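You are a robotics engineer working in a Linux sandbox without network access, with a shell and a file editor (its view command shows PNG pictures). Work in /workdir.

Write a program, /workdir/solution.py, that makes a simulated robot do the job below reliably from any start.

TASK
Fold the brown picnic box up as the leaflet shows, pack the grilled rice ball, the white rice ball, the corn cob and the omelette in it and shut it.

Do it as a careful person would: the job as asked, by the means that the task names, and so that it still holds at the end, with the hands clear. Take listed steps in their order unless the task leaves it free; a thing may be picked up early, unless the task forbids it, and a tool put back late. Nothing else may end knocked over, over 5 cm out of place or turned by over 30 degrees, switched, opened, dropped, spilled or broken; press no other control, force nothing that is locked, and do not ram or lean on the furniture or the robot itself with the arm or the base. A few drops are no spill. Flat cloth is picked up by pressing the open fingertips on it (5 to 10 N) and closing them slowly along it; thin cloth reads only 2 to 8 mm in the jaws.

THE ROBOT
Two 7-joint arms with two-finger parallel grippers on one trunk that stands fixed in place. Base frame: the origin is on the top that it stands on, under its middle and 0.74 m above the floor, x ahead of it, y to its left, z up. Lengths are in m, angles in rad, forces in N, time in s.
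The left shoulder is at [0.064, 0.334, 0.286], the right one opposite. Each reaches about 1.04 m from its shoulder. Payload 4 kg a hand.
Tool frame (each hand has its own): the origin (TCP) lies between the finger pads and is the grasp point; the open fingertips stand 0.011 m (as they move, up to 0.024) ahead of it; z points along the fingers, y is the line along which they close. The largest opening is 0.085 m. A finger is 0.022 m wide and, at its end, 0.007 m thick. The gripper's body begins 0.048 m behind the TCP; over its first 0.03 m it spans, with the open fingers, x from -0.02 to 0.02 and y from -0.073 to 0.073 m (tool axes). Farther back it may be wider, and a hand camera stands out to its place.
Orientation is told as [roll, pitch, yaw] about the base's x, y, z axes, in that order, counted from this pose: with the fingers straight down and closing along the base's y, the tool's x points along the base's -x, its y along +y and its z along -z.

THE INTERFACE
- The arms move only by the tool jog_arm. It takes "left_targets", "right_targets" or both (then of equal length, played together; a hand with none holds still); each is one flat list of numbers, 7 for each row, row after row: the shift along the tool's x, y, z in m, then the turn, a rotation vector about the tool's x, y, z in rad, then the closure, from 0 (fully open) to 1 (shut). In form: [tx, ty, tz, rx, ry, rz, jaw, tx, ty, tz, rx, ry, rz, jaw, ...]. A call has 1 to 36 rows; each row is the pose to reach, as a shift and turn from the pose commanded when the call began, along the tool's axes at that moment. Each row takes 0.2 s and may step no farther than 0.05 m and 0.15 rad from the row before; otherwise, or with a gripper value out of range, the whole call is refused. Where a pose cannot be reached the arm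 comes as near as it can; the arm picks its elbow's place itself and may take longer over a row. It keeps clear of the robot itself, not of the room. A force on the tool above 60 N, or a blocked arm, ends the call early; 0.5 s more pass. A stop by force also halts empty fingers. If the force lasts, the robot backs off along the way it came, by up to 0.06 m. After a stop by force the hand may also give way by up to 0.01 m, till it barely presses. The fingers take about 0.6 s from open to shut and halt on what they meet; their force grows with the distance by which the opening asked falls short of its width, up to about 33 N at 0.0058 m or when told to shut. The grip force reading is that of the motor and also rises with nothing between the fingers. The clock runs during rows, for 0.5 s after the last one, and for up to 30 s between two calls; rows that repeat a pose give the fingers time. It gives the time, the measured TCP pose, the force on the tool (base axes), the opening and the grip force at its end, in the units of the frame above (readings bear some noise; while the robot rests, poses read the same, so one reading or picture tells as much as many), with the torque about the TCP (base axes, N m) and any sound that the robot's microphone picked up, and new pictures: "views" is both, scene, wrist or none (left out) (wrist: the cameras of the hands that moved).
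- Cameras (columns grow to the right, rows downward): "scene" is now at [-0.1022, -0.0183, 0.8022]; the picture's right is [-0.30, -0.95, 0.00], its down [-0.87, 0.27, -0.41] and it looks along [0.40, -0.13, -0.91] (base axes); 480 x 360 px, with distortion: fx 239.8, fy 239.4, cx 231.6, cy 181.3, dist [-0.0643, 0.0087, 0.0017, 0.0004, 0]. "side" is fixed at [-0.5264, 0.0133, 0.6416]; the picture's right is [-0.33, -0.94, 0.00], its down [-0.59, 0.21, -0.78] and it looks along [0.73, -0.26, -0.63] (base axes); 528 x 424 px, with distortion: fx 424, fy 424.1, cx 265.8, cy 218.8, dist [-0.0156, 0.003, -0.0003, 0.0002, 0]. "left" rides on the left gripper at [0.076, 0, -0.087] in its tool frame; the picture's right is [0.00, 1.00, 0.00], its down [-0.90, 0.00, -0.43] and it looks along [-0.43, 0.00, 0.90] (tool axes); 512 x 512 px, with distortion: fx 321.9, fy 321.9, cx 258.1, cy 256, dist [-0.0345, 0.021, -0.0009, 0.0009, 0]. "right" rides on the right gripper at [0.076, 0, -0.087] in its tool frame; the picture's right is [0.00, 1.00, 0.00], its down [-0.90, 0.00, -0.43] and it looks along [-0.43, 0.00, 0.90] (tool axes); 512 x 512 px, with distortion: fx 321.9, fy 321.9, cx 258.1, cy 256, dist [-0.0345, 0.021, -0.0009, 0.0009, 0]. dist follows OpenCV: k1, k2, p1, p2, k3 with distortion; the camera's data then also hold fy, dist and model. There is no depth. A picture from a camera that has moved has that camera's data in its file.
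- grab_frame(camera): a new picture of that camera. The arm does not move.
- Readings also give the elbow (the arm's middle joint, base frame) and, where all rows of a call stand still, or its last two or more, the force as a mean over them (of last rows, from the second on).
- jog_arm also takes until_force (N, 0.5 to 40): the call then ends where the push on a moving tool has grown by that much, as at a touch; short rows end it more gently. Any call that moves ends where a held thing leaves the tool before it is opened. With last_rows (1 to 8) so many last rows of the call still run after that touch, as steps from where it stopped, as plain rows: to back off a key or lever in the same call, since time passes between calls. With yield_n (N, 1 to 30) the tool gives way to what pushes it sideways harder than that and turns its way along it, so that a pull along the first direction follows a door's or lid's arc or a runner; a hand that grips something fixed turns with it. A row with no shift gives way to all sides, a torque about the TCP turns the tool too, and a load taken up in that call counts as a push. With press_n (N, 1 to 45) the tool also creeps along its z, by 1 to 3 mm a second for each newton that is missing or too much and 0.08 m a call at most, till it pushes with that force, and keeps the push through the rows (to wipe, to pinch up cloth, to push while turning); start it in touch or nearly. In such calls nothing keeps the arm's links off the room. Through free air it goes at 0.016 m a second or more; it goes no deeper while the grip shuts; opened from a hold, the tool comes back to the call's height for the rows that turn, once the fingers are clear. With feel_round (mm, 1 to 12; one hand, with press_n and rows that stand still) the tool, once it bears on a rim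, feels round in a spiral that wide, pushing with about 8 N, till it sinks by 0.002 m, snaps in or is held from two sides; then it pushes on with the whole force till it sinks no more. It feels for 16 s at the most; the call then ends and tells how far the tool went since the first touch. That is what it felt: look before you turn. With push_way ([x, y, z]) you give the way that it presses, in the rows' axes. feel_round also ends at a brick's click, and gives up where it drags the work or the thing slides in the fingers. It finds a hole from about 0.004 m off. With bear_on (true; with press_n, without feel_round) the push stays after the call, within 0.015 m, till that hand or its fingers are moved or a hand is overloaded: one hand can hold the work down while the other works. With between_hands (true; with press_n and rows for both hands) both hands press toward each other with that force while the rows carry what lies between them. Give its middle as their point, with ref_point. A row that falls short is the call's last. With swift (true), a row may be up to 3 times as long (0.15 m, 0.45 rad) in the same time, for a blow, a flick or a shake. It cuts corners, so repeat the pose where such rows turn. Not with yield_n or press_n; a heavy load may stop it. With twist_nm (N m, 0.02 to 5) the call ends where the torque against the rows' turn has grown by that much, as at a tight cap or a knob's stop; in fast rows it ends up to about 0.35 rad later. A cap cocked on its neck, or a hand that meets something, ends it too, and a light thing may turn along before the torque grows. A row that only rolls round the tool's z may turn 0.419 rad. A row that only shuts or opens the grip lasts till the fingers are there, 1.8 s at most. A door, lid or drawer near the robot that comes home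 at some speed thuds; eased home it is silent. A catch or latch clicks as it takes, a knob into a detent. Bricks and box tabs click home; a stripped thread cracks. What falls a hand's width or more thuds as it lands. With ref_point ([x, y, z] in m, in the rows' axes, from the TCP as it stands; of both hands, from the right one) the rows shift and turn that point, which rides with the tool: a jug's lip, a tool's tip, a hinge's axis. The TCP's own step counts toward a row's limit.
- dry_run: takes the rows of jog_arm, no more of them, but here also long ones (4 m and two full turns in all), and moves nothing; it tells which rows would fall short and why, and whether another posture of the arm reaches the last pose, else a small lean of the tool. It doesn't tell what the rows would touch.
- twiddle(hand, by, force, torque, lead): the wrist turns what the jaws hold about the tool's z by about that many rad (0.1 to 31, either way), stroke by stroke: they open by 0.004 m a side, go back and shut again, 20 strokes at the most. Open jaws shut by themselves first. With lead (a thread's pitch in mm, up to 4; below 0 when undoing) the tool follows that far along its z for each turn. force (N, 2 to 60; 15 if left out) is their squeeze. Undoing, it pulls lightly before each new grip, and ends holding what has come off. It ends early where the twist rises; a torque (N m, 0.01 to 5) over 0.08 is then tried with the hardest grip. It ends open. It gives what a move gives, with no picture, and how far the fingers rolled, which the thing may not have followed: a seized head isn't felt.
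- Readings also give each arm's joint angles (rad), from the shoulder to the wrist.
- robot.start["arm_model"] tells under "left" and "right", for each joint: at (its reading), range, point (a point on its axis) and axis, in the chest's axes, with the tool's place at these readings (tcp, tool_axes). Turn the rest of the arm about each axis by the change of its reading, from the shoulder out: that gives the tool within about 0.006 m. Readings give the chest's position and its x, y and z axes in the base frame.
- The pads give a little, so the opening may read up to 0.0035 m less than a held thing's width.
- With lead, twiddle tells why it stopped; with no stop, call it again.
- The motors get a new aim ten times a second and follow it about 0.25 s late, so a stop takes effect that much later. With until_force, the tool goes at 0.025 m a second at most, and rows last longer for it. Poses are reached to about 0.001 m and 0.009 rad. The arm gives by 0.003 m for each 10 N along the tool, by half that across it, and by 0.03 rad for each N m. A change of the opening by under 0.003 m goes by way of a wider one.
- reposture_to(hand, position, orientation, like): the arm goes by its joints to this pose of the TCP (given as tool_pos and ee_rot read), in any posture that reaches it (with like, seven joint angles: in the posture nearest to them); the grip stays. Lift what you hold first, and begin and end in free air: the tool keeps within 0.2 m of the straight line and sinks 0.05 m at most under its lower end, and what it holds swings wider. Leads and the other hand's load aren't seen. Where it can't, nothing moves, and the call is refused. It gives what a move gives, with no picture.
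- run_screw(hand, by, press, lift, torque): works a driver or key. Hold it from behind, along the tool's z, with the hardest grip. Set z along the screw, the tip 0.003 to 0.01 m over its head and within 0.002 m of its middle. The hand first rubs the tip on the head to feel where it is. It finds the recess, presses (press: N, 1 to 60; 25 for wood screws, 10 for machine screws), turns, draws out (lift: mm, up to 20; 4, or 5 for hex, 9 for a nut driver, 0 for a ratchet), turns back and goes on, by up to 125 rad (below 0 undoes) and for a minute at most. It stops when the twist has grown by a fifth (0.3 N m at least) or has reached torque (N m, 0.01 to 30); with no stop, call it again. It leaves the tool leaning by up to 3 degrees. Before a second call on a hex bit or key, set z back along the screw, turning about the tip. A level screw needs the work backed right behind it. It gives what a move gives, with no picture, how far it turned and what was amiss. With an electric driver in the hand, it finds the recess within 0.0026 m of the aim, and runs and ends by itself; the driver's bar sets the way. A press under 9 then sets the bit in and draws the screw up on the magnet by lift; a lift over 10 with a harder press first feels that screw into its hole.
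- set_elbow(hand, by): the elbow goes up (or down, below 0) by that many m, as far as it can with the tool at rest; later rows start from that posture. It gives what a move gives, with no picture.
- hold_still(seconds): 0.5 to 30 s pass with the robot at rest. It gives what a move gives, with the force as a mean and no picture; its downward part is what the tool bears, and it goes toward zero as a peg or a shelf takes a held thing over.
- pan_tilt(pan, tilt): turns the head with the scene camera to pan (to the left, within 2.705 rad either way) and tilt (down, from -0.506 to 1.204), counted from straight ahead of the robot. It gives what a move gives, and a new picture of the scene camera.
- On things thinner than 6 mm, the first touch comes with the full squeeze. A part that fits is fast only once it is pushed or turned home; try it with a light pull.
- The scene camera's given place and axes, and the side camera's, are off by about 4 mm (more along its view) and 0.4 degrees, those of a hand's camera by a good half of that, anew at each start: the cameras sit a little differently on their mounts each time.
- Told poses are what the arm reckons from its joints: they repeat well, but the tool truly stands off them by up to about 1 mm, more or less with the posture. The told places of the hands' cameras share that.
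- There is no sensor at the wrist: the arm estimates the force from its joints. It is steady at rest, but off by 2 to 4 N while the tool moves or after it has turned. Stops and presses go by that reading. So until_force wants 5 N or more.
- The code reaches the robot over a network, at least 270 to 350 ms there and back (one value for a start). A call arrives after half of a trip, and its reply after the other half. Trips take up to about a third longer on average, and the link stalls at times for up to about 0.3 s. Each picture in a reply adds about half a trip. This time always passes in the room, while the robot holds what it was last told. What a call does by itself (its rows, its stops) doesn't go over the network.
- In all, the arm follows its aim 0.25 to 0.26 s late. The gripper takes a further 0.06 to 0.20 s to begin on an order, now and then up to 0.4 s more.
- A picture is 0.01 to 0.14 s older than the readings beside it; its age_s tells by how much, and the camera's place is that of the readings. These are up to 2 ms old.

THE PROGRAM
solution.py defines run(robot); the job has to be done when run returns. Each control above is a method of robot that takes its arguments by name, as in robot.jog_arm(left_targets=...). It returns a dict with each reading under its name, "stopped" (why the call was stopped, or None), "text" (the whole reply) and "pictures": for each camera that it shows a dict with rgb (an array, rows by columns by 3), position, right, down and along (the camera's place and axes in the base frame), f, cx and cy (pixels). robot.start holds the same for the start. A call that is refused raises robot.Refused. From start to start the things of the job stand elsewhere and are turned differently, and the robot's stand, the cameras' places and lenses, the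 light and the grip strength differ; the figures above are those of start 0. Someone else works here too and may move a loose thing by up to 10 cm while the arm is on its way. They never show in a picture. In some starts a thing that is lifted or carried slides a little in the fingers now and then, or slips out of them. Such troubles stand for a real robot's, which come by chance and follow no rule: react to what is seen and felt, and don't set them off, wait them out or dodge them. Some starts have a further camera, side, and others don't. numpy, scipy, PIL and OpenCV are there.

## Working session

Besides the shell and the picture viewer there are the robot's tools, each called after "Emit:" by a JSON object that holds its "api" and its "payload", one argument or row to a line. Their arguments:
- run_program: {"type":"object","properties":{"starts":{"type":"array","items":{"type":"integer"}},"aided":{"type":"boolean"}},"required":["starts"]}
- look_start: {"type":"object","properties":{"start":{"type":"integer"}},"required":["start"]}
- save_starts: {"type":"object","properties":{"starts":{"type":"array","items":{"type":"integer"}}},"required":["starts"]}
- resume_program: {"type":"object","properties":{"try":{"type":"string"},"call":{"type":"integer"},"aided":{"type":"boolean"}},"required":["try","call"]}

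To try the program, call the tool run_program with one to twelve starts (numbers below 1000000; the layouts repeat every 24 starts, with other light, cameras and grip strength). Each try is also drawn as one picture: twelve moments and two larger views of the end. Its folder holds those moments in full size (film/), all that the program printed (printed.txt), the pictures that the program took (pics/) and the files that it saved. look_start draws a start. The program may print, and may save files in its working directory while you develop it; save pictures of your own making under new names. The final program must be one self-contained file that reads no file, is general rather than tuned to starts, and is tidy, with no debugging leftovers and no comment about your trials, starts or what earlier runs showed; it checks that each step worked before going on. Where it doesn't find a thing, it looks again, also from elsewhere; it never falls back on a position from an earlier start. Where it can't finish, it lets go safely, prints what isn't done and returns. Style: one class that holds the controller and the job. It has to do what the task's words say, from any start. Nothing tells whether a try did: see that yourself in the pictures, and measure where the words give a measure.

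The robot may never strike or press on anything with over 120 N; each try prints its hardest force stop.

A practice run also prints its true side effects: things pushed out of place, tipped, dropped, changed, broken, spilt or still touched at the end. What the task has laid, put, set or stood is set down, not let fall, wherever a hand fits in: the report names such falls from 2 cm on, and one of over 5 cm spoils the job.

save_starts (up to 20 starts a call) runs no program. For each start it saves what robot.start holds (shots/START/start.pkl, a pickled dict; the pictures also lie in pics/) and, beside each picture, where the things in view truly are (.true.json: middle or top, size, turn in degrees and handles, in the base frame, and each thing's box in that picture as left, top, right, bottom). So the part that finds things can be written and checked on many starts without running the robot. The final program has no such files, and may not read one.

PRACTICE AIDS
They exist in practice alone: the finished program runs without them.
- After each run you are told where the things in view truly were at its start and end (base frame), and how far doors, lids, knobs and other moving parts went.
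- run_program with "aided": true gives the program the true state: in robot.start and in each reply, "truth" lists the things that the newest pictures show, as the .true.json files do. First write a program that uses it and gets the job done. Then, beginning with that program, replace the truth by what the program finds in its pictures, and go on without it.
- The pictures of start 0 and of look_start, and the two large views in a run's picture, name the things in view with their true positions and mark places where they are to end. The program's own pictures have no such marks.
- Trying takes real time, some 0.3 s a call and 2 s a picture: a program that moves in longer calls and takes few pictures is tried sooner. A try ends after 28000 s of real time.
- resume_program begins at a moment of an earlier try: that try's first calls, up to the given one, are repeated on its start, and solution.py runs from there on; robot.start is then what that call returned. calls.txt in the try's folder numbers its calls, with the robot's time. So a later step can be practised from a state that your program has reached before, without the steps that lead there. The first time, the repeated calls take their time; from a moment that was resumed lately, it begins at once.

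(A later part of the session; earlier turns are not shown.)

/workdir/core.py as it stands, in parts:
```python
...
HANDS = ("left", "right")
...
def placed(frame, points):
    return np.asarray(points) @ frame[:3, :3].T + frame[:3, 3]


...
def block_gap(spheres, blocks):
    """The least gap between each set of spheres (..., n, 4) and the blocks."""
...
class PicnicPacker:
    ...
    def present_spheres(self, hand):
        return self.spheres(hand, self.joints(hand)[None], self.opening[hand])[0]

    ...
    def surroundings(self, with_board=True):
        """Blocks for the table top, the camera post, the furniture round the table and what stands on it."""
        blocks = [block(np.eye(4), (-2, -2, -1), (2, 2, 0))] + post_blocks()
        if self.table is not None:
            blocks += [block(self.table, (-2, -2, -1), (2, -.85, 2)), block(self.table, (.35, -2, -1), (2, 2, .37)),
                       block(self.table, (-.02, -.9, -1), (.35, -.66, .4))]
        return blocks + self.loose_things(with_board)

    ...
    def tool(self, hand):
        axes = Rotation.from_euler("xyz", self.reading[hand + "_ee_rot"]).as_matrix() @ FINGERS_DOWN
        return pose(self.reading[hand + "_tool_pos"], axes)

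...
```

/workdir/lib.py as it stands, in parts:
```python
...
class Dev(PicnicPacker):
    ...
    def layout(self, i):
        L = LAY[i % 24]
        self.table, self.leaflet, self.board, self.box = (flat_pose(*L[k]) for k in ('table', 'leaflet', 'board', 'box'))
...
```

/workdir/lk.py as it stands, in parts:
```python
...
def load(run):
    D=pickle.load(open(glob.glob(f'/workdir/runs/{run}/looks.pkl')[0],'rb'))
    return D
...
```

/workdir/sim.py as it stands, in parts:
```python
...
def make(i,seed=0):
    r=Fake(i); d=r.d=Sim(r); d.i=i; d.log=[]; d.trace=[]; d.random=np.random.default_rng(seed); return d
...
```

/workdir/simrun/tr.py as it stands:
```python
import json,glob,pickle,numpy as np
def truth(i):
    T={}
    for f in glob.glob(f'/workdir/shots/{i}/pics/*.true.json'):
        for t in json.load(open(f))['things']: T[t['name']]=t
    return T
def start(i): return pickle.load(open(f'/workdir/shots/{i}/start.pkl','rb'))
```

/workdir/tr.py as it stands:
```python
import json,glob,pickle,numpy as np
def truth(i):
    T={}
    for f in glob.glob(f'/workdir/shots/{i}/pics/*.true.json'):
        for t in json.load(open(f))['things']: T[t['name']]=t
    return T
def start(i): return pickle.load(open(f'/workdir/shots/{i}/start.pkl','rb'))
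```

```bash
cd /workdir && cat src/b_strokes.py
```

```text
def stroke(keys, penalty=0.0):
    """A stroke from (place of the middle of the fingertips, tool axes, opening, rows) for each pose."""
    return Stroke(np.array([pose(tip - axes[:, 2] * tip_reach(opening), axes) for tip, axes, opening, _ in keys]),
                  np.array([key[2] for key in keys], float), np.array([key[3] for key in keys]), penalty)


def attitude(out, spin, lean):
    """Fingers down and closing along out, spun about the vertical, then leant about out."""
    return turn(out, lean) @ turn(EZ, np.degrees(np.arctan2(out[1], out[0])) - 90 + spin) @ FINGERS_DOWN


def tip_extent(axes, direction):
    """How far the end of the shut fingers spreads from its middle in this direction."""
    return np.abs(direction @ axes[:, :2]) @ TIP_HALF


def on_face(radius, degrees):
    """Outward distance and height of a point on the outer face of a panel folded by so much."""
    c, s = np.cos(np.radians(degrees)), np.sin(np.radians(degrees))
    return np.array([radius * c + CARD / 2 * s, radius * s + CARD / 2 * (1 - c)])


def edge_lift(length):
    """The way (outward distance, height, rows) of a fingertip that raises a flat panel by its edge.

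    The finger presses on the edge and takes it half way up by friction, then takes it again lower down.
    """
    def along_arc(*keys):
        return [(*(on_face(length, degrees) - [press, drop]), rows) for degrees, press, drop, rows in keys]

    return ([(length + .008, HOVER, 1), (length + .008, .005, 1), (length + .006, -.002, 2)]
            + along_arc((0, .015, .002, 7), (0, .015, 0, 1), (20, .016, 0, 6), (45, .016, .002, 5))
            + [(length + .004, .025, 3), (length + .006, .003, 3)]
            + along_arc((20, .010, .014, 3), (45, .009, .014, 4), (70, .004, .015, 4)))


def crease_way(length):
    """The way of a fingertip that raises a flat panel and presses it right over, to spring back square."""
    radius = length - .012
    over = [(*on_face(radius, degrees), 3) for degrees in (95, 125, 150, 170)]
    return edge_lift(length) + over + [(*on_face(radius, 135), 3), (0, radius, 3), (.008, HOVER, 4)]


def side_way():
    """The way that creases a side wall, then eases it back so that its ears will swing clear of the floor."""
    return crease_way(.0514)[:-1] + [(.008, .062, 2), (-.038, .062, 2), (-.038, .038, 2), (-.018, .038, 3),
                                     (-.018, .038, 2), (-.03, .04, 2), (-.03, HOVER, 2)]


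def roll_way():
    """The way of a fingertip that raises the front wall by the inner wall and rolls that over the ears.

    The ridge is softer than the front crease and gives first. Then the finger tips back, so that it draws upward.
    """
    ridge = .0545
    way = [(ridge + u, z, rows) for u, z, rows in edge_lift(.054)[:3]]
    way += [(*(on_face(.054, degrees) + [ridge - .01, -drop]), rows)
            for degrees, drop, rows in ((0, .002, 5), (0, 0, 1), (20, 0, 6), (42, .002, 5), (55, .003, 3))]
    way += [(.105, .04, 3), (.115, .03, 2), (.115, .003, 3), (.096, .004, 3), (.09, .02, 3, 8), (.078, .039, 4, 16),
            (.06, .059, 4, 16), (.033, .078, 4, 10)]
    way += [(*(on_face(.037, degrees) + [0, .052]), 4) for degrees in (110, 145)]
    return way + [(-.04, .056, 3), (-.044, .043, 3), (-.041, .033, 3), (-.025, .026, 4), (-.04, .055, 4), (-.03, .1, 5)]


def crease_strokes(name, way, places, rolls=(4, 16)):
    """Strokes that take the sharp, narrow side of the shut fingers along a way across a crease.

    Where a point of the way has a fourth figure, the hand is tipped back by that many degrees.
    """
    panel = PANELS[name]
    strokes = []
    for place, spin, lean, roll in itertools.product(places, (90, 270), LEANS, rolls):
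        keys, upright = [], attitude(panel.out, spin, lean)
        for u, z, rows, *back in way:
            axes = turn(np.cross(panel.out, EZ), roll - sum(back)) @ upright
            corner = panel.hinge * [1, 1, 0] + np.abs(np.cross(EZ, panel.out)) * place + panel.out * u + EZ * z
            keys.append((corner + TIP_HALF[0] * axes[:, 0] * np.sign(axes[:, 0] @ panel.out)
                         + EZ * TIP_HALF[1] * abs(axes[2, 1]), axes, 0, rows))
        strokes.append(stroke(keys, (lean / 50) ** 2 + 4 * abs(place) + abs(roll) / 100))
    return strokes


def ear_strokes(name):
    """Strokes that sweep an ear round with one finger and pinch it flat onto its side wall."""
    ear, side = PANELS[name], PANELS[PANELS[name].parent]
    # Outward place of the sweeping finger's pad, place of its near edge past the crease, height, opening, roll, rows.
    # The finger pushes low down and far from the crease, or the wall would tip and the ear dig in.
    way = [(.060, .024, .1, 0, 0, 1), (.060, .024, .036, 0, 0, 3), (.030, .034, .036, 0, 6, 2),
           (.008, .045, .035, .008, 12, 2), (-.012, .042, .035, .024, 14, 2), (-.028, .024, .036, .042, 10, 2),
           (-.032, .000, .038, .046, 3, 3), (-.028, -.022, .038, .036, 0, 3), (-.018, -.033, .038, .023, 0, 3),
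           (-.007, -.038, .038, EAR_PINCH, 0, 3), (-.007, -.038, .038, EAR_PINCH, 0, 3),
           (-.030, -.030, .038, .030, 0, 4), (-.034, -.012, .038, .034, 0, 3), (-.034, .000, .046, .034, 0, 3),
           (-.034, .000, .06, .044, 0, 2), (-.034, .000, .1, .044, 0, 2)]
    strokes = []
    for spin, lean in itertools.product((0, 180), LEANS):
        half_width = TIP_HALF[0] * (1 + abs(np.sin(np.radians(lean)))) / np.cos(np.radians(lean))
        keys = []
        for a, b, z, opening, roll, rows in way:
            axes = turn(np.cross(EZ, side.out), roll) @ attitude(side.out, spin, lean)
            pad = side.hinge + side.out * a + EZ * z + ear.out * (abs(ear.hinge[1]) + b + half_width)
            across = axes[:, 1] * np.sign(axes[:, 1] @ side.out)
            keys.append((pad + across * opening / 2 + axes[:, 2] * .014, axes, opening, rows))
        strokes.append(stroke(keys, (lean / 45) ** 2))
    return strokes


def tuck_strokes():
    """Strokes that take the rolled front wall between the fingers, pinch it shut and press its tabs into their slots."""
    wall = PANELS["front"]
    # Outward place and height of the outer fingertip, opening, roll, rows.
    way = [(.056, .1, MAX_OPENING, 25, 1), (.056, .02, MAX_OPENING, 25, 3), (.02, .033, MAX_OPENING, 26, 3),
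           (0, .041, MAX_OPENING, 28, 3), (0, .042, .052, 28, 5), (.001, .02, .049, 25, 4), (.001, .012, .042, 22, 3),
           (.001, .01, .034, 12, 3), (.001, .007, .027, 0, 3), (-.0034, .007, 0, 0, 8), (.011, .007, .03, 0, 4),
           (.011, .072, .03, 0, 3), (-.006, .072, 0, 0, 4), (-.006, .054, 0, 0, 4), (-.006, HOVER, 0, 0, 3)]
    strokes = []
    for place, spin, lean in itertools.product((0, -.025, .025), (0, 180), LEANS):
        keys = []
        for u, z, opening, roll, rows in way:
            axes = turn(EX, roll) @ attitude(wall.out, spin, lean)
            tip = wall.hinge * [1, 1, 0] + EX * place + wall.out * u + EZ * (z + TIP_HALF[0] * abs(axes[2, 0]))
            keys.append((tip + turn(EX, roll)[:, 1] * opening / 2, axes, opening, rows))
        strokes.append(stroke(keys, (lean / 40) ** 2 + 6 * abs(place)))
    return strokes


def grip_strokes(walls, penalty=0.0):
    """Strokes that take hold of one of these upright walls from above."""
    strokes = []
    for name, place, spin, lean in itertools.product(walls, (0, -.045, .045), (0, 180), LEANS):
        wall = PANELS[name]
        axes = attitude(wall.out, spin, lean)
        middle = wall.hinge - wall.out * (.0034 if name == "front" else 0)
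        spot = middle + np.cross(EZ, wall.out) * place + EZ * .04 + axes[:, 2] * .014
        strokes.append(stroke([(spot + EZ * z, axes, opening, 3) for z, opening in ((.06, .04), (0, .04), (0, 0))],
                              penalty + (lean / 45) ** 2))
    return strokes


def carrying(grip, shifts):
    """A stroke that takes hold as the given one does, moves the box by the shifts and lets go again."""
    poses, openings, rows, penalty = grip
    return Stroke(np.concatenate([poses, np.array(shifts) @ poses[-1], shifts[-1] @ poses[::-1]]),
                  np.concatenate([openings, np.full(len(shifts), openings[-1]), openings[::-1]]),
                  np.concatenate([rows, np.full(len(shifts), 4), rows[::-1]]), penalty)


def leaning_attitudes(tilts, spins):
    """Tool axes with the fingers down or tilted all round, each with its tilt."""
    return [(turn(turn(EZ, bearing)[0], tilt) @ turn(EZ, spin) @ FINGERS_DOWN, tilt) for tilt in tilts
            for bearing in (range(0, 360, 30) if tilt else [0]) for spin in spins]


def press_strokes(spots):
    """Strokes that set the shut fingertips down on the card at one of the spots (x, y, penalty)."""
    return [stroke([(np.array([x, y, z + tip_extent(axes, EZ)]), axes, 0, 3) for z in (HOVER, CARD)],
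                   penalty + (tilt / 65) ** 2)
            for axes, tilt in leaning_attitudes((0, 18, 33, 48), range(0, 360, 45)) for x, y, penalty in spots]


def clear_of_card(strokes, states, but=(), gap=0.005):
    """The strokes that touch no raised panel but those named, in any of these states of the box."""
    names = [name for name in PANELS if name not in but]
    covers = hand_spheres(np.array([s.poses for s in strokes]), np.array([s.openings for s in strokes]))
    raised = [b for angles in states for b in panel_blocks(np.eye(4), angles, names) if b[0][2, 3] > 2 * CARD]
    return [s for s, room in zip(strokes, block_gap(covers, raised).min(1)) if room > gap]


def on_lid(back, lid, radius=LID):
    """Outward distance from the back crease and height of a point on the lid's outer face."""
    return WALL * np.array([np.cos(np.radians(back)), np.sin(np.radians(back))]) + on_face(radius, back + lid)


def raise_strokes():
    """Strokes that take the upright flap and draw the back wall up by it, with the lid kept taut."""
    # Angle of the back wall, stretch, lift and opening.
    way = ([(0, 0, .06, .05), (0, 0, 0, .05), (0, 0, 0, 0)] + [(back, .003, 0, 0) for back in (12, 25, 38, 52, 66, 79, 92)]
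           + [(74, 0, 0, 0), (56, 0, 0, 0), (56, 0, 0, .07), (56, 0, .06, .07)])
    strokes = []
    for place, spin, lean, first_roll in itertools.product((0, -.03, .03), (0, 180), LEANS, (0, 20)):
        keys = []
        for back, stretch, lift, opening in way:
            tilt = turn(EX, first_roll + (26 - first_roll) * back / 92)
            axes = tilt @ attitude(EY, spin, lean)
            crease = PANELS["back"].hinge + EX * place + turn(EX, back) @ EY * (WALL + LID + stretch)
            keys.append((crease + tilt @ EZ * .031 + axes[:, 2] * .014 + EZ * lift, axes, opening, 3))
        strokes.append(stroke(keys, (lean / 45) ** 2))
    return strokes


def shut_way(back, lid):
    """The way of a fingertip that lowers the lid from these angles, then goes round it and tucks the flap in."""
    way = [(*(on_lid(back, lid) + [.025, z]), 3) for z in (.05, -.012 if back + lid < 100 else .012)]
    way += [(*on_lid(*(at if sum(at[:2]) > back + lid else (back, lid, .148))), 4)
            for at in ((0, 0), (62, 4, .146), (77, 9, .14), (88, 18, .132), (92, 32, .128), (92, 46, .13),
                       (92, 58, .134), (91, 70, .14))]
    return way + [(-.14, .125, 3), (-.205, .125, 3), (-.205, .075, 4), (-.175, .075, 5), (-.177, .058, 5),
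                  (-.195, .061, 3), (-.2, .125, 3)]


def lid_strokes():
    """Strokes that take over the lowered lid with the shut fingertips and press it home."""
    way = [(90, 69, .045), (90, 69, 0), (94, 77, 0), (95, 85, -.004)]
    strokes = []
    for (axes, tilt), x in itertools.product(leaning_attitudes((18, 33, 48), range(0, 360, 45)), (0, -.04, .04)):
        if axes[1, 2] < 0.01:
            keys = [(np.array([x, *on_lid(back, lid, .06)]) + EY * PANELS["back"].hinge[1] + EZ * lift
                     - turn(EX, back + lid)[:, 2] * tip_extent(axes, turn(EX, back + lid)[:, 2]), axes, 0, 4)
                    for back, lid, lift in way]
            strokes.append(stroke(keys, (tilt / 65) ** 2 + 4 * abs(x)))
    return strokes


def swept(states):
    """The points of the card that are off the table in these states."""
    points = card_points(states)
    return points[points[:, 2] > 2 * CARD]


def recipe(name, angles):
    """How to fold this panel of a box that stands at these crease angles."""
    s = -1 if name.startswith("left") else 1
    along, touched = np.cross(EZ, PANELS[name].out), [name]
    if name == "lid":
        works = crease_strokes("back", shut_way(angles["back"], angles.get("lid", 0)), (0,), (0,))
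        states = [{**angles, "back": back, "lid": lid, "flap": 88} for back, lid in ((60, 0), (90, 0), (90, 45), (90, 90))]
        return Recipe(works, lid_strokes(), swept(states), states[-1], 0 * along, 9)
    if name == "back":
        holds = [grip for wall in SIDES + ("front",) for grip in wall_grips(wall, angles, 0 if wall == "front" else .7)]
        states = [{**angles, "back": back, "lid": 0, "flap": flap} for back, flap in ((18, 90), (60, 50), (90, 20), (35, 60))]
        holds = clear_of_card(holds, states[2:3], but=SIDES + EARS + FRONT)
        return Recipe(raise_strokes(), holds, swept(states), states[-1], 0 * along, 0)
    if name in SIDES:
        touched += [ear for ear in EARS if PANELS[ear].parent == name]
        works = crease_strokes(name, side_way(), (0, -.035, .035, -.065, .065))
        spots = [(s * x, y, 0) for x in (-.055, -.01) for y in (-.07, -.035, 0, .035, .07)]
        passing = [{name: 45}, {name: 100}, {name: 140}, {**dict.fromkeys(touched, -43), name: 84}]
    elif name in EARS:
        touched, along = [name, PANELS[name].parent], 0 * along
        works = ear_strokes(name)
        spots = [(s * x, y, 0) for x in (-.035, .01) for y in (-.17, -.115, -.04, .04, .115, .19)]
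        passing = [{name: 0}, {name: 45}, {name: 135}, dict.fromkeys(touched, 90)]
    elif name == "inner":
        touched = EARS[:2] + FRONT
        works = crease_strokes("front", roll_way(), (0, -.018, .018, -.036, .036), (4,))
        spots = [(x, y, 0) for x in (-.036, -.018, 0, .018, .036) for y in (.04, .055, .07)]
        passing = [dict(zip(FRONT, state)) for state in ((30, 0, 0), (60, 0, 0), (100, 30, 30), (90, 70, 20), (48, 51, 40))]
    elif name == "front":
        touched, along = EARS[:2] + FRONT, 0 * along
        works = tuck_strokes()
        spots = [(x, y, 0) for x in (-.04, 0, .04) for y in (.06, .115, .16, .21)]
        passing = [dict(zip(FRONT, state)) for state in ((90, 51, 40), (90, 90, 90))]
    elif name == "flap":
        works = crease_strokes(name, crease_way(.0425), (0, -.02, .02))
        spots = [(x, y, 0) for x in (-.02, 0, .02) for y in (.15, .19, .225)]
        passing = [{name: 45}, {name: 170}, {name: 103}]
    else:
        works = crease_strokes(name, crease_way(.043), (0, -.028, .028))
        spots = [(s * x, y, 0) for x in (-.06, -.035, -.01) for y in (.18, .205, .233, .261)]
        passing = [{name: 45}, {name: 170}, {name: 103}]
    states = [{**angles, **state} for state in passing]
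    return Recipe(clear_of_card(works, [angles], touched), clear_of_card(press_strokes(spots), [angles] + states),
                  np.concatenate([swept(states), LID_FEET if PANELS[name].parent == "lid" else FLOOR_FEET]),
                  states[-1], along, 0)


def wall_grips(wall, angles, penalty=0.0):
    """The grips on a wall that keep clear of the rest of the box."""
    parts = FRONT + EARS[:2] if wall == "front" else (wall,)
    return clear_of_card(grip_strokes([wall], penalty), [angles], parts)


def food_grips(food, lean):
    """Strokes in a food's frame that close on it where it is narrowest, so that it will not turn in the jaws."""
    ways = np.arange(0, 360, 3)
    spread = food.outline @ [np.cos(np.radians(ways)), np.sin(np.radians(ways))]
    widths = np.ptp(spread, axis=0)
    steady = widths < np.minimum(ndimage.minimum_filter1d(widths, 17, mode="wrap") + .0012, widths.min() + .006)
    taken = []
    for i in np.argsort(widths):
        if steady[i] and all(abs(wrapped(ways[i] - ways[k])) > 28 for k in taken):
            taken.append(i)
    strokes = []
    for i in taken:
        way = turn(EZ, ways[i])[:, 0]
        axes, wide = attitude(way, 0, lean), min(widths[i] + .022, MAX_OPENING)
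        spot = (way * (spread[:, i].max() - widths[i] / 2) + axes[:, 2] * [.009, .009, 0]
                + EZ * max(.008, .004 + tip_extent(axes, EZ)))
        strokes.append(stroke([(spot + EZ * .09, axes, wide, 1), (spot, axes, wide, 5),
                               (spot, axes, widths[i] - FOOD_SQUEEZE, 4)], (lean / 40) ** 2))
    return strokes


def packing(grip, start, goal, bulge):
    """A stroke that takes a food with this grip from its start to the goal, on a way that bulges sideways."""
    first, leg = place_of(start), place_of(goal) - place_of(start)
    leg[2] = wrapped(leg[2])
    aside = np.cross(EZ, leg * [1, 1, 0]) * bulge
    lift = pose(EZ * (CARRY_HEIGHT - .008))
    carried = [lift @ flat_pose(*(first + share * leg + np.sin(np.pi * share) * aside)) for share in np.linspace(0, 1, 8)]
    held, loose = grip.openings[-1], grip.openings[-1] + FOOD_SQUEEZE + .009
    frames = np.array(carried + [goal, goal, pose(EZ * .09) @ goal])
    return Stroke(np.concatenate([start @ grip.poses, frames @ grip.poses[-1]]),
                  np.concatenate([grip.openings, [held] * 9, [loose] * 2]),
                  np.concatenate([grip.rows, [5] + [2] * 7 + [4, 3, 4]]),
                  grip.penalty + abs(bulge) + abs(leg[2]) / 500)
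```

```bash
cd /workdir && cat src/b_sight.py
```

```text
def _slab(name):
    """The eight planes (normal, offset) that bound a flat panel, and which of them are cut edges."""
    outline = np.resize(PANELS[name].outline, (7, 3))
    normals = np.concatenate([[EZ, -EZ], unit(np.cross(np.diff(outline, axis=0), EZ))])
    points = np.concatenate([outline[0] + np.outer([.5, -.5], EZ * CARD), outline[:-1]])
    cut = np.arange(8) > 1
    for other, panel in PANELS.items():
        if name in (other, panel.parent) and "tab" not in other:
            cut &= (np.abs(normals @ panel.out) < .999) | (np.abs((points - panel.hinge) @ panel.out) > 1e-4)
    return np.column_stack([normals, -(normals * points).sum(1)]), cut


SLAB_PLANES, SLAB_CUTS = map(np.array, zip(*map(_slab, PANELS)))


def first_hits(eye, targets, frames):
    """How far each ray from the eye to a target runs till it meets a panel, and whether it meets a cut edge."""
    planes = np.float32(SLAB_PLANES @ np.linalg.inv(frames))
    slopes = np.float32(unit(targets - eye)) @ planes.reshape(-1, 4)[:, :3].T + 1e-9
    slopes = slopes.reshape(len(targets), *SLAB_CUTS.shape)
    runs = -(planes @ np.float32([*eye, 1])) / slopes
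    entries = np.where(slopes < 0, runs, -FAR)
    run = entries.max(2)
    run[(run > np.where(slopes > 0, runs, FAR).min(2)) | (run < 0)] = FAR
    slab = run.argmin(1)
    return run.min(1), SLAB_CUTS[slab, entries[np.arange(len(run)), slab].argmax(1)] & (run.min(1) < FAR)


def make_view(name, picture, spheres):
    """A view from a picture; the spheres cover the parts of the robot."""
    lens = np.array([[picture["f"], 0, picture["cx"]], [0, picture.get("fy", picture["f"]), picture["cy"]], [0, 0, 1]])
    rgb = cv2.undistort(np.float32(picture["rgb"]), lens, np.array(picture.get("dist", np.zeros(5)), float))
    red, green, blue = np.log(cv2.GaussianBlur(rgb, (0, 0), 0.8) + 8).transpose(2, 0, 1)
    frame = camera_frame(picture)
    rows, columns = np.indices(red.shape)[:, 2::4, 2::4]
    rays = unit(np.stack([columns, rows, np.ones_like(rows)], -1) @ np.linalg.inv(lens).T)
    local = placed(np.linalg.inv(frame), spheres[:, :3])
    tangents = (local ** 2).sum(1) - (spheres[:, 3] * 1.1) ** 2
    hidden = (rays @ local[tangents > 0].T > np.sqrt(tangents[tangents > 0])).any(-1)
    clear = cv2.resize(np.float32(~hidden), red.shape[::-1], interpolation=cv2.INTER_NEAREST)
    return View(name, frame, lens, np.dstack([(red + green + blue) / 3, red - blue, green - (red + blue) / 2, clear]))


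def pixels(view, points):
    local = (points - view.frame[:3, 3]) @ (view.frame[:3, :3] @ view.lens.T)
    return local[..., :2] / np.maximum(local[..., 2:], 1e-6)


def sampled(image, places):
    """The image's values at these pixel places; zero outside it."""
    flat = np.float32(np.clip(places, -9, 9999)).reshape(-1, 2)
    grid = np.resize(flat, (len(flat) // 1000 + 1, 1000, 2))
    values = cv2.remap(image, grid, None, cv2.INTER_LINEAR).reshape((-1,) + image.shape[2:])
    return values[:len(flat)].reshape(places.shape[:-1] + image.shape[2:])


def nudged(view, error):
    """The view with its camera shifted and turned (degrees) in its own axes."""
    return view._replace(frame=view.frame @ pose(error[:3], turn(error[3:], 1)))


def masked(view, shapes):
    """The view with these convex shapes, each given by its corners, left out."""
    mask = np.zeros(view.shades.shape[:2], np.uint8)
    for corners in shapes:
        ahead = corners[(corners - view.frame[:3, 3]) @ view.frame[:3, 2] > 0.02]
        if len(ahead) > 2:
            cv2.fillConvexPoly(mask, cv2.convexHull(np.int32(pixels(view, ahead).round())), 1)
    return view._replace(shades=np.dstack([view.shades[..., :3], view.shades[..., 3] * (1 - mask)]))


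def outline_pattern(outline, cue, reaches, count, depth=0.0):
    """Pairs that straddle a level, anticlockwise outline by each of the reaches."""
    ring = np.concatenate([outline, outline[:1]])
    run = np.concatenate([[0], np.cumsum(np.linalg.norm(np.diff(ring, axis=0), axis=1))])
    behind, ahead = (np.stack([np.interp((np.arange(count) + share) / count, run / run[-1], values) for values in ring.T], 1)
                     for share in (0.4, 0.6))
    out = unit(np.cross(ahead - behind, EZ)) * np.resize(reaches, (count, 1))
    return Pattern((behind + ahead)[:, None] / 2 + np.stack([-out, out], 1), np.tile(cue, (count, 1)), np.full(count, depth))


def joined_patterns(*patterns):
    return Pattern(*map(np.concatenate, zip(*patterns)))


def rounded(corners, radius, z=0.0):
    """The outline that keeps this far from a convex polygon."""
    ways = np.array([turn(EZ, degrees)[:, 0] for degrees in range(5, 360, 10)])
    corners = np.insert(np.array(corners, float), 2, z, axis=1)
    return corners[(ways @ corners.T).argmax(1)] + ways * radius


def _patterns():
    square = np.array([[-1, -1], [1, -1], [1, 1], [-1, 1]])
    triangle = np.array([turn(EZ, degrees)[:2, 0] for degrees in (90, 210, 330)])
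    shapes = {"grilled rice ball": rounded(triangle * .0173, .012, .026), "white rice ball": rounded(triangle * .0173, .012, .026),
              "corn cob": rounded([[0, 0]], .0235, .027), "omelette": rounded(square * [.021, .012], .005, .022)}
    cues = {"grilled rice ball": (-.3, 7, -22), "white rice ball": (.7, -4.5, -28), "corn cob": (0, 1, 4), "omelette": (0, .5, 5)}
    patterns = {name: outline_pattern(shape - EZ * .003, cues[name], (.002, .005, .002, .009), 72, shape[0, 2] - .006)
                for name, shape in shapes.items()}
    for name, mark in (("white rice ball", outline_pattern(rounded(square * [.013, .012] - [0, .0085], 0, .026), (-1.5, 0, 0), (.003, .007), 24)),
                       ("corn cob", outline_pattern(rounded([[0, 0]], .016, .027), (0, -1, -6), (.004,), 24)),
                       ("omelette", outline_pattern(shapes["omelette"], (0, 0, 6), (.015,), 36))):
        patterns[name] = joined_patterns(patterns[name], mark)
    sheet = outline_pattern(rounded((square + [0, 1]) * [.21, .1485], 0), (2.5, -2, -15), (.004, .012, .004, .03), 120)
    patterns.update(table=outline_pattern(rounded(square * TABLE_HALF, 0), (0, -1, 22), (.005, .02, .05), 150),
                    leaflet=sheet._replace(pairs=sheet.pairs @ turn(EX, LEAFLET_SLOPE).T),
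                    board=outline_pattern(rounded(square * BOARD[:2], 0, BOARD[2]), (0, 4, 0), (.003, .008, .02), 90, BOARD[2]))
    return shapes, patterns


SHAPES, PATTERNS = _patterns()


def contrasts(view, pattern, frames):
    """How well the view bears out each pair of the pattern in each frame (-1 to 1), and whether it shows that pair."""
    axes, origins = np.float32(frames[:, :3, :3]), np.float32(frames[:, None, :3, 3] - view.frame[:3, 3])
    points = (np.float32(pattern.pairs).reshape(-1, 3) @ np.swapaxes(axes, 1, 2) + origins).reshape(len(frames), -1, 2, 3)
    if pattern.depths.any():
        near = np.einsum("npk,npk->np", points[:, :, 0] - points[:, :, 1], points[:, :, 0]) > 0
        points[..., 2] -= (near * pattern.depths)[..., None]
    local = points.reshape(-1, 3) @ np.float32(view.frame[:3, :3] @ view.lens.T)
    shades = sampled(view.shades, local[:, :2] / np.maximum(local[:, 2:], 1e-6)).reshape(len(frames), -1, 2, 4)
    shown = shades[:, :, 0, 3] * shades[:, :, 1, 3] > .99
    return np.tanh(np.einsum("npk,pk->np", shades[:, :, 0, :3] - shades[:, :, 1, :3], np.float32(pattern.cues))) * shown, shown


def search(views, pattern, guess, span, step):
    """Find a pattern within the span (x, y, yaw) of a guessed frame, on a lattice of this step and then more finely."""
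    def judged(places):
        frames = np.tile(np.eye(4), (len(places), 1, 1))
        frames[:, :3, :3], frames[:, :2, 3] = turn(places[:, 2:] * EZ, 1), places[:, :2]
        agreed, shown = np.sum([contrasts(view, pattern, guess @ frames) for view in views], 0)
        return np.stack([(agreed / np.maximum(shown, 1)).mean(1), (shown > 0).mean(1)], 1)

    counts = np.int32(np.round(np.divide(span, step)))
    places = (np.indices(2 * counts + 1).reshape(3, -1).T - counts) * step
    around = (np.indices((3, 3, 3)).reshape(3, -1).T - 1) * step * np.sign(span)
    for level, keep in enumerate((40, 20, 10, 5, 3, 1), 1):
        scores = np.concatenate([judged(part) for part in np.array_split(places, len(places) // 500 + 1)])
        best = np.argsort(-scores[:, 0])[:keep]
        place, (score, share) = places[best[0]], scores[best[0]]
        places = np.unique((places[best, None] + around / 2 ** level).reshape(-1, 3), axis=0)
    return Find(guess @ flat_pose(*place), score / max(share, 1e-9), share)


def _rims():
    """Points along both rims of all edges of the flat blank: their panels, places and directions."""
    rims = [(number, a + (b - a) * (k + .5) / count + EZ * side * CARD / 2, unit(b - a))
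            for number, panel in enumerate(PANELS.values()) for a, b in zip(panel.outline, np.roll(panel.outline, -1, 0))
            for count in [round(np.linalg.norm(b - a) / 0.012)] for k in range(count) for side in (1, -1)]
    return [np.array(values) for values in zip(*rims)]


RIM_PANEL, RIM_POINT, RIM_WAY = _rims()


def box_frames(box, angles):
    return box @ np.array(list(panel_frames(angles).values()))


def rim_points(frames, eye=EZ):
    """The rim points with the panels in these frames, and the direction across the edge at each as the eye sees it."""
    points = np.einsum("nij,nj->ni", frames[RIM_PANEL, :3, :3], RIM_POINT) + frames[RIM_PANEL, :3, 3]
    return points, unit(np.cross(np.einsum("nij,nj->ni", frames[RIM_PANEL, :3, :3], RIM_WAY), points - eye))


def box_pattern(eye, angles):
    """Pairs that straddle the outline which the box shows to an eye at this place of the box frame."""
    frames = box_frames(np.eye(4), angles)
    points, across = (values[::2] for values in rim_points(frames, eye))
    across = across * np.resize([.005, .012, .025], (len(points), 1))
    sign = np.subtract(*(first_hits(eye, points + side * across, frames)[0] // FAR for side in (1, -1)))
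    pairs = (points[:, None] + (across * sign[:, None])[:, None] * [[-1], [1]])[sign != 0]
    return Pattern(pairs, np.tile((0, 4, 12), (len(pairs), 1)), np.zeros(len(pairs)))


def card_edges(view, frames, names=PANELS):
    """The rim points of these panels that should show as edges, with how much like that the picture is across each."""
    eye = view.frame[:3, 3]
    points, across = rim_points(frames, eye)
    which = np.flatnonzero(np.isin(list(PANELS), list(names))[RIM_PANEL] & (sampled(view.shades, pixels(view, points))[:, 3] > .99))
    points, across = points[which], across[which]
    (run_a, cut_a), (run_b, cut_b) = (first_hits(eye, points + side * across, frames) for side in (-.0005, .0005))
    distance = np.linalg.norm(points - eye, axis=1)
    grain = distance / view.lens[0, 0]
    to_light, to_warm = (cut_a * 1.0 - cut_b) * (grain < CARD / 2), (run_b < FAR) * 1.0 - (run_a < FAR)
    shows = (np.abs(np.minimum(run_a, run_b) - distance) < .003) & ((np.abs(run_a - run_b) > .008) | (to_light != 0))
    places = pixels(view, points[shows, None] + across[shows, None] * OFFSETS[:, None])
    shades = sampled(view.shades, places)
    step = np.linalg.norm(places[:, 1] - places[:, 0], axis=1)[:, None]
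    lighter, warmer = (np.gradient(shades[..., k], axis=1) / step for k in (0, 1))
    to_light, to_warm = to_light[shows, None], to_warm[shows, None]
    slope = (np.maximum(to_warm * warmer, 0) + np.where(to_light, np.maximum(to_light * lighter, 0), np.abs(lighter))
             * np.where(to_warm, 0.3, 0.8)) * (ndimage.minimum_filter1d(shades[..., 3], 3) > .999)
    likeness = slope ** 2 / (ndimage.maximum_filter1d(slope, 13) ** 2 + 0.035 ** 2)
    return Edges(which[shows], places[:, len(OFFSETS) // 2], (places[:, 1] - places[:, 0]) / step ** 2 * (OFFSETS[1] - OFFSETS[0]),
                 grain[shows], likeness)


def matched(edges, reach=EDGE_REACH):
    """How well each edge is found where it should be, from 0 to 1."""
    return (edges.likeness * np.exp(-(OFFSETS / (reach + edges.grain[:, None] / 2)) ** 2)).max(1, initial=0)


def evidence(edges, reach=EDGE_REACH):
    """The log odds that the edges are there, against their being matched by chance."""
    chance = np.clip(edges.likeness.mean(1) * (1 + (reach + edges.grain / 2) / (edges.grain + .0002) / 2), .15, .7)
    return np.log(0.35 + 0.65 * matched(edges, reach) / chance).sum()


def crease_chains(name):
    """The chains of creases that a fold bends; the first is the one that it is about."""
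    if name in FRONT:
        return [(("front",), ("ridge", "inner"))]
    if name in ("back", "lid"):
        return [(("back",), ("lid",)), (("flap",),)]
    return [((other,),) for other, panel in PANELS.items() if name in (other, panel.parent)]


def slopes_of(angles, chain):
    """The direction of each link of a chain: the sum of the crease angles up to it."""
    return np.cumsum([sum(angles.get(name, 0) for name in link) for link in chain])


def stands_right(name, angles):
    slopes = slopes_of(angles, crease_chains(name)[0])
    return all(low < slope < high for slope, (low, high) in zip(slopes, RESTS[name.split()[-1]]))


def likely_angles(views, box, angles, chain):
    """The three unlike states in which a chain of panels fits the views best; the creases of a link bend alike."""
    steps = np.degrees([0.01 / np.ptp(PANELS[link[-1]].outline @ PANELS[link[-1]].out) for link in chain])
    names = [name for name in PANELS if name in sum(chain, ()) or (PANELS[name].parent,) == chain[-1] == ("lid",)]

    def state(slopes):
        return {**angles, **{name: bend / len(link) for link, bend in zip(chain, np.diff(slopes, prepend=0)) for name in link}}

    def score(slopes, reach):
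        frames = box_frames(box, state(slopes))
        return sum(evidence(card_edges(view, frames, names), reach) for view in views)

    bends = [np.arange(-55 if link[0] in EARS else 0, 50 + 70 * len(link), step) for link, step in zip(chain, steps)]
    trials, peaks = sorted(np.cumsum(list(itertools.product(*bends)), 1), key=lambda slopes: -score(slopes, .005)), []
    while trials and len(peaks) < 5 * len(chain):
        best = trials[0]
        trials = [slopes for slopes in trials if np.abs((slopes - best) / steps).max() > 1.1]
        for share, reach in ((1 / 3, .003), (1 / 3, .002), (1 / 8, EDGE_REACH)):
            for step in np.diag(steps) * share:
                best = max((best, best - step, best + step), key=lambda slopes: score(slopes, reach))
        peaks.append(best)
    return [state(slopes) for slopes in sorted(peaks, key=lambda slopes: -score(slopes, EDGE_REACH))[:3]]


def fit_box(views, box, angles, errors, trust, slack):
    """Fit the place of the box, its crease angles and the errors of the cameras to the edges in the views.

    Trust is the information matrix of the camera errors that are given; the fit holds the new one.
    """
    names = list(angles)
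    first = 3 + len(names)
    prior = np.concatenate([place_of(box), list(angles.values()), errors.ravel(), np.zeros(6 * len(views))])
    belief = linalg.block_diag(np.diag(np.array([*slack] + [4] * len(names)) ** -2.0), trust,
                               np.diag(np.tile(POSE_DOUBT, len(views)) ** -2.0))

    def scene(state):
        own = state[first + errors.size:].reshape(-1, 6)
        shared = dict(zip(CAMERAS, state[first:].reshape(-1, 6)))
        return ([nudged(view, shared[view.name] + error) for view, error in zip(views, own)],
                flat_pose(*state[:3]), dict(zip(names, state[3:first])))

    def offsets(state):
        seen, *shape = scene(state)
        points = rim_points(box_frames(*shape))[0]
        return np.concatenate([((pixels(view, points[e.which]) - e.places) * e.gauge).sum(1) for view, e in zip(seen, edges)])

    state, steps = prior, np.diag(np.diag(belief) ** -.5 / 100)
    for reaches in ((.006, .005, .004, .003), (.003, .002, .002, .0015), (.0015, .001, .001, .001), ()):
        seen, *shape = scene(state)
        edges = [card_edges(view, box_frames(*shape)) for view in seen]
        if not reaches:
            break
        likeness, grain = np.concatenate([e.likeness for e in edges]) ** 2, np.concatenate([e.grain for e in edges])
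        origin, slopes = state, np.array([offsets(state + step) / step.sum() for step in steps]).T
        for reach in np.repeat(reaches, 2):
            widths = np.hypot(reach, grain)[:, None]
            odds = likeness * np.exp(-((OFFSETS - (slopes @ (state - origin))[:, None]) / widths) ** 2 / 2) + 1e-9
            weighted = slopes.T * odds.max(1) / (0.003 + 3 * grain) ** 2
            information = belief + weighted @ slopes
            state = origin + np.linalg.solve(information, weighted @ (odds @ OFFSETS / odds.sum(1)) + belief @ (prior - origin))
    spread, shared = np.linalg.inv(information), slice(first, first + errors.size)
    return Fit(*shape, state[shared].reshape(errors.shape), np.linalg.inv(spread[shared, shared]),
               np.sqrt(np.diag(spread)[:3]), np.concatenate([[0], *map(matched, edges)]).mean(), sum(map(evidence, edges)))
```

```bash
cd /workdir && grep -h TROUBLE runs/061*/log.txt runs/056*/log.txt | cut -c1-260; ls shots | tr '\n' ' '; cat sim.py; cat t16.py; cat t17.py
```

```text
#461 TROUBLE the corn cob is not to be seen where it was
#22 TROUBLE the box cannot be made out
#219 TROUBLE the left arm would not move (it found no way there; nothing moved)
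#363 TROUBLE the hands cannot get at the inner
#395 TROUBLE the hands cannot get at the inner
#417 TROUBLE the hands cannot get at the inner
#216 TROUBLE the right hand was stopped (stopped in row 1 (right hand): the force on the tool passed its limit at 60 N (the readings are from after the stop); the commanded pose is now the measured one) 216:STOP  the force on the tool passed its limit 
#463 TROUBLE the corn cob is not to be seen where it was
#495 TROUBLE the corn cob is not to be seen where it was
#542 TROUBLE the corn cob is not to be seen where it was
#573 TROUBLE the corn cob is not to be seen where it was
#605 TROUBLE the corn cob is not to be seen where it was
#636 TROUBLE the corn cob is not to be seen where it was
#342 TROUBLE the inner wall is caught across the fingers
#469 TROUBLE the right wing has not stayed folded
#505 TROUBLE the right wing has not stayed folded
#247 TROUBLE the right hand was stopped (out of reach)
#5 TROUBLE the right arm did not arrive (stopped (right hand): the force on the tool passed its limit at 65 N (the readings are from after the stop); the commanded pose is now the measured one) 5:STOP  the force on the tool passed its limit 
#18 TROUBLE the right arm did not arrive (stopped (right hand): the force on the tool passed its limit at 70 N (the readings are from after the stop); the commanded pose is now the measured one) 13:STOP  the force on the tool passed its limit  18:STOP  the for
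#28 TROUBLE the right arm did not arrive (stopped (right hand): the force on the tool passed its limit at 60 N (the readings are from after the stop); the commanded pose is now the measured one) 23:STOP  the force on the tool passed its limit  28:STOP  the for
#38 TROUBLE the right arm did not arrive (stopped (right hand): the force on the tool passed its limit at 72 N (the readings are from after the stop); the commanded pose is now the measured one) 33:STOP  the force on the tool passed its limit  38:STOP  the for
#198 TROUBLE the inner has not stayed folded
#201 TROUBLE the hands cannot get at the inner
#225 TROUBLE the hands cannot get at the inner
0 1 10 11 12 13 14 15 16 17 18 19 2 20 21 22 23 24 25 26 27 28 29 3 30 31 32 33 34 35 36 37 38 39 4 5 6 7 8 9 """offline kinematic run of the whole job: sim.py first last [seed]"""
from lib import *
import lib,sys
from tr import start,truth
class Fake:
    Refused=ZeroDivisionError
    def __init__(s,i): s.start=dict(start(i)); s.r=dict(s.start); s.calls=0
    def put(s,h,q):
        T=s.d.forward(h,q[None])[0][0]
        s.r=dict(s.r); s.r.update({h+'_joint angles':q,h+'_tool_pos':T[:3,3],h+'_ee_rot':Rotation.from_matrix(T[:3,:3]@FINGERS_DOWN).as_euler('xyz'),'stopped':None,'text':''})
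    def reposture_to(s,hand,like,**k): s.calls+=1; s.put(hand,np.array(like)); return s.r
    def hold_still(s,**k): s.calls+=1; return s.r
    def jog_arm(s,**k):
        s.calls+=1
        for h in HANDS:
            if h+'_targets' in k:
                q=np.array(s.r[h+'_joint angles'])[None]
                for row in np.reshape(k[h+'_targets'],(-1,7)):
                    q,ok=s.d.tracked(h,q,(s.d.aim[h]@pose(row[:3],Rotation.from_rotvec(row[3:6]).as_matrix()))[None])
                    if s.d.joint_room(h,q)[0]<-.04: s.d.log.append('LIMIT'); break
                s.put(h,q[0]); s.r[h+'_gripper_width']=(1-row[6])*.085
        return s.r
class Sim(Dev):
    def survey(s):
        if s.table is not None: return s.withdraw()
        s.layout(s.i); T=truth(s.i)
        for k,n in enumerate(FOODS):
            s.foods[n]=true_food(n,T[n]) if n in T else true_food(n,{'centre':placed(s.board,(0,(-.12,.04,-.04,.12)[k],0)),'yaw':yaw_of(s.board)+(30,-8,0,6)[k],'foot_top_z':(.012,.038)})
        s.table=s.table@pose((0,-.05*(s.i%24 in (4,5,13,18,21))*0,0))
    def measure_box(s,slack,*a):
        if s.tried:
            s.angles=recipe(s.tried,s.angles).result; s.box=flat_pose(*(place_of(s.box)+s.random.normal(size=3)*[.003,.003,.7])); s.pending.remove(s.tried); s.tried=None
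    def press_down(s,*a): pass
    def look(s,*a): return []
    def free_hands(s): s.log.append('TROUBLE'); PicnicPacker.free_hands(s)
    def choose(s,names):
        n,p=PicnicPacker.choose(s,names); s.log.append(f"{''.join(w[0] for w in n.split()) if ' ' in n else n[:4]}:{p.work.hand[0]}{p.cost:.1f}"); s.trace.append((n,place_of(s.box),dict(s.angles))); return n,p
    def shift_box(s,way): s.log.append('>'); PicnicPacker.shift_box(s,way)
    def note_food(s,name,views,guess,span):
        if span[0]<.05: s.packed[name]=s.foods.pop(name)._replace(frame=np.linalg.inv(s.box)@guess); s.pending.remove(name)
        return True
    def check_grip(s,*a): pass
def make(i,seed=0):
    r=Fake(i); d=r.d=Sim(r); d.i=i; d.log=[]; d.trace=[]; d.random=np.random.default_rng(seed); return d
if __name__=='__main__':
  for i in eval(sys.argv[1]):
    t=time.time(); d=make(i,int(sys.argv[2]) if len(sys.argv)>2 else 0); d.do_job()
    print(i,' '.join(d.log),'| calls',d.robot.calls,'t',round(time.time()-t),flush=True)
    pickle.dump(d.trace,open(f'v/trace{i}.pkl','wb'))
from sim import *; import plot
S=pickle.load(open('runs/061_start11/states.pkl','rb')); print(list(S))
d=make(11); d.__dict__.update(S[363]); d.foods={n:Food(*f) for n,f in d.foods.items()}; d.chart_table()
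print(fp(d.box),short(d.angles)); W=list(itertools.islice(d.ways_for_box(),4000)); print(len(W)); E=np.array([w[-1] for c,w in W]); print(E.min(0),E.max(0))
L={k:place_of(getattr(d,k)) for k in ('table','leaflet','board','box')}
cv2.imwrite('v/a.png',plot.draw(L,[(d.box,d.angles,(0,0,255))],S=600))
from pv import *
ims=[]
for i in (7,16,22):
    st=start(i); v=make_view('side',st['pictures']['side'],np.array([[0,0,9,.001]])); k=4
    im=cv2.resize(colour(v).astype(np.uint8),None,fx=k,fy=k,interpolation=cv2.INTER_CUBIC)
    for z,c in ((0,(255,0,0)),(.055,(0,255,0))):
        for p in pixels(v,rounded([[0,0]],.042,z)): cv2.circle(im,tuple((p*k).astype(int).tolist()),2,c,-1)
    u=(pixels(v,np.array([0,0,.06]))*k).astype(int); ims.append(im[max(u[1]-200,0):u[1]+200,u[0]-220:u[0]+220]); print(v.frame[:3,3])
sheet(ims,3,440)
```

```bash
cd /workdir && export OMP_NUM_THREADS=1 OPENBLAS_NUM_THREADS=1 && cat > t18.py <<'E'
from sim import *
for i in range(40):
    d=make(i); d.layout(i); B=d.surroundings(); out=[]
    for h in HANDS:
        s=d.present_spheres(h); g=[block_gap(s,[b]) for b in B]
        p=placed(np.linalg.inv(d.table),d.tool(h)[:3,3])
        if min(g)<.04: out.append(f"{h} blk{np.argmin(g)} gap {min(g):.3f} at table {p.round(2)}")
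    print(i,d.tool('left')[:3,3].round(2),d.tool('right')[:3,3].round(2),out)
E
python3 t18.py; python3 - <<'E'
import pickle
T=pickle.load(open('/workdir/runs/062_start6/trace.pkl','rb')) if False else None
E
ls runs | tail -12
```

```text
0 [ 0.38 -0.01  0.34] [ 0.42 -0.58  0.31] []
1 [ 0.38 -0.01  0.26] [ 0.5  -0.53  0.31] ['left blk8 gap 0.039 at table [ 0.16 -0.03  0.26]']
2 [ 0.54 -0.06  0.29] [ 0.41 -0.55  0.31] ['left blk8 gap 0.032 at table [ 0.23 -0.29  0.29]']
3 [0.53 0.14 0.28] [ 0.47 -0.28  0.28] ['left blk6 gap 0.012 at table [ 0.27 -0.07  0.28]']
4 [ 0.37 -0.05  0.26] [ 0.41 -0.47  0.31] ['left blk8 gap 0.023 at table [0.12 0.09 0.26]']
5 [ 0.54 -0.06  0.32] [ 0.46 -0.5   0.25] []
6 [0.45 0.52 0.32] [0.45 0.09 0.25] []
7 [0.37 0.03 0.27] [ 0.46 -0.45  0.25] ['right blk7 gap -0.042 at table [ 0.2  -0.66  0.25]']
8 [ 0.37 -0.04  0.34] [ 0.44 -0.61  0.3 ] []
9 [0.48 0.26 0.26] [ 0.49 -0.23  0.32] []
10 [ 0.54 -0.01  0.32] [ 0.42 -0.41  0.34] ['left blk6 gap 0.032 at table [ 0.29 -0.22  0.32]', 'right blk7 gap -0.022 at table [ 0.16 -0.62  0.34]']
11 [0.52 0.14 0.23] [ 0.48 -0.35  0.29] ['left blk8 gap 0.007 at table [ 0.27 -0.07  0.23]', 'right blk7 gap 0.018 at table [ 0.23 -0.56  0.29]']
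12 [ 0.54 -0.08  0.3 ] [ 0.46 -0.54  0.28] ['left blk8 gap 0.029 at table [ 0.22 -0.2   0.3 ]']
13 [ 0.38 -0.    0.34] [ 0.42 -0.62  0.3 ] []
14 [ 0.54 -0.03  0.32] [ 0.37 -0.56  0.24] ['left blk6 gap 0.026 at table [0.29 0.06 0.32]']
15 [ 0.54 -0.05  0.3 ] [ 0.4  -0.48  0.28] ['left blk8 gap 0.040 at table [ 0.24 -0.18  0.3 ]']
16 [0.45 0.09 0.27] [ 0.46 -0.3   0.34] ['left blk8 gap 0.026 at table [ 0.2  -0.12  0.27]']
17 [ 0.54 -0.01  0.29] [ 0.38 -0.58  0.31] ['left blk6 gap 0.002 at table [0.29 0.08 0.29]']
18 [ 0.37 -0.05  0.26] [ 0.41 -0.47  0.31] []
19 [ 0.37 -0.04  0.33] [ 0.5  -0.56  0.24] []
20 [ 0.37 -0.03  0.26] [ 0.42 -0.63  0.28] ['left blk8 gap 0.015 at table [ 0.14 -0.05  0.26]']
21 [ 0.54 -0.03  0.29] [ 0.44 -0.61  0.25] ['left blk6 gap 0.028 at table [ 0.26 -0.01  0.29]']
22 [ 0.37 -0.07  0.34] [ 0.48 -0.51  0.32] []
23 [ 0.54 -0.02  0.32] [ 0.35 -0.53  0.23] ['left blk6 gap 0.022 at table [ 0.27 -0.16  0.32]']
24 [ 0.54 -0.    0.3 ] [ 0.48 -0.58  0.23] ['left blk6 gap 0.012 at table [ 0.28 -0.25  0.3 ]']
25 [ 0.54 -0.04  0.33] [ 0.42 -0.55  0.26] ['left blk6 gap 0.036 at table [ 0.25 -0.17  0.33]']
26 [ 0.37 -0.07  0.32] [ 0.42 -0.47  0.29] []
27 [0.44 0.12 0.29] [ 0.49 -0.24  0.23] ['left blk8 gap 0.018 at table [ 0.19 -0.09  0.29]']
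28 [ 0.37 -0.05  0.28] [ 0.45 -0.52  0.34] ['left blk8 gap 0.037 at table [0.12 0.09 0.28]']
29 [ 0.37 -0.05  0.25] [ 0.41 -0.46  0.31] []
30 [0.06 0.8  0.3 ] [0.38 0.01 0.32] ['left blk7 gap -0.028 at table [-0.07 -0.66  0.3 ]']
31 [0.54 0.01 0.34] [ 0.41 -0.36  0.28] ['right blk7 gap 0.015 at table [ 0.15 -0.57  0.28]']
32 [ 0.37 -0.07  0.34] [ 0.45 -0.6   0.24] []
33 [0.43 0.17 0.27] [ 0.48 -0.25  0.27] []
34 [0.38 0.01 0.24] [ 0.3  -0.35  0.25] ['right blk7 gap 0.028 at table [ 0.05 -0.56  0.25]']
35 [0.44 0.13 0.26] [ 0.44 -0.32  0.31] ['left blk8 gap 0.018 at table [ 0.18 -0.08  0.26]', 'right blk5 gap 0.033 at table [ 0.18 -0.53  0.31]']
36 [ 0.54 -0.07  0.3 ] [ 0.41 -0.61  0.29] ['left blk8 gap 0.022 at table [ 0.22 -0.19  0.3 ]']
37 [ 0.37 -0.06  0.25] [ 0.33 -0.51  0.25] []
38 [ 0.54 -0.03  0.32] [ 0.48 -0.5   0.31] ['left blk6 gap 0.033 at table [0.29 0.06 0.32]']
39 [ 0.38 -0.    0.26] [ 0.39 -0.57  0.34] ['left blk8 gap 0.006 at table [ 0.16 -0.03  0.26]']
056_start4
057_start4
058_start4
059_start4
060_start4
061_start0
061_start11
061_start22
061_start3
061_start6
061_start7
062_start3
```

```bash
cd /workdir && ls shots/7/pics shots/30/pics shots/10/pics && python3 - <<'E'
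import cv2, numpy as np, glob
ims=[]
for i in (7,10,30):
    for f in sorted(glob.glob(f'/workdir/shots/{i}/pics/*.png')):
        if 'scene' in f or 'side' in f or (('left' if i==30 else 'right') in f):
            im=cv2.imread(f); im=cv2.resize(im,(500,420)); cv2.putText(im,f'{i} '+f.split('_')[-1],(5,20),0,.7,(0,0,255),2); ims.append(im)
while len(ims)%3: ims.append(ims[0]*0)
cv2.imwrite('/workdir/v/a.png',np.vstack([np.hstack(ims[k:k+3]) for k in range(0,len(ims),3)]))
E
```

```text
shots/10/pics:
000_left.json
000_left.png
000_left.true.json
000_right.json
000_right.png
000_right.true.json
000_scene.json
000_scene.png
000_scene.true.json
000_side.json
000_side.png
000_side.true.json

shots/30/pics:
000_left.json
000_left.png
000_left.true.json
000_right.json
000_right.png
000_right.true.json
000_scene.json
000_scene.png
000_scene.true.json
000_side.json
000_side.png
000_side.true.json

shots/7/pics:
000_left.json
000_left.png
000_left.true.json
000_right.json
000_right.png
000_right.true.json
000_scene.json
000_scene.png
000_scene.true.json
000_side.json
000_side.png
000_side.true.json
```

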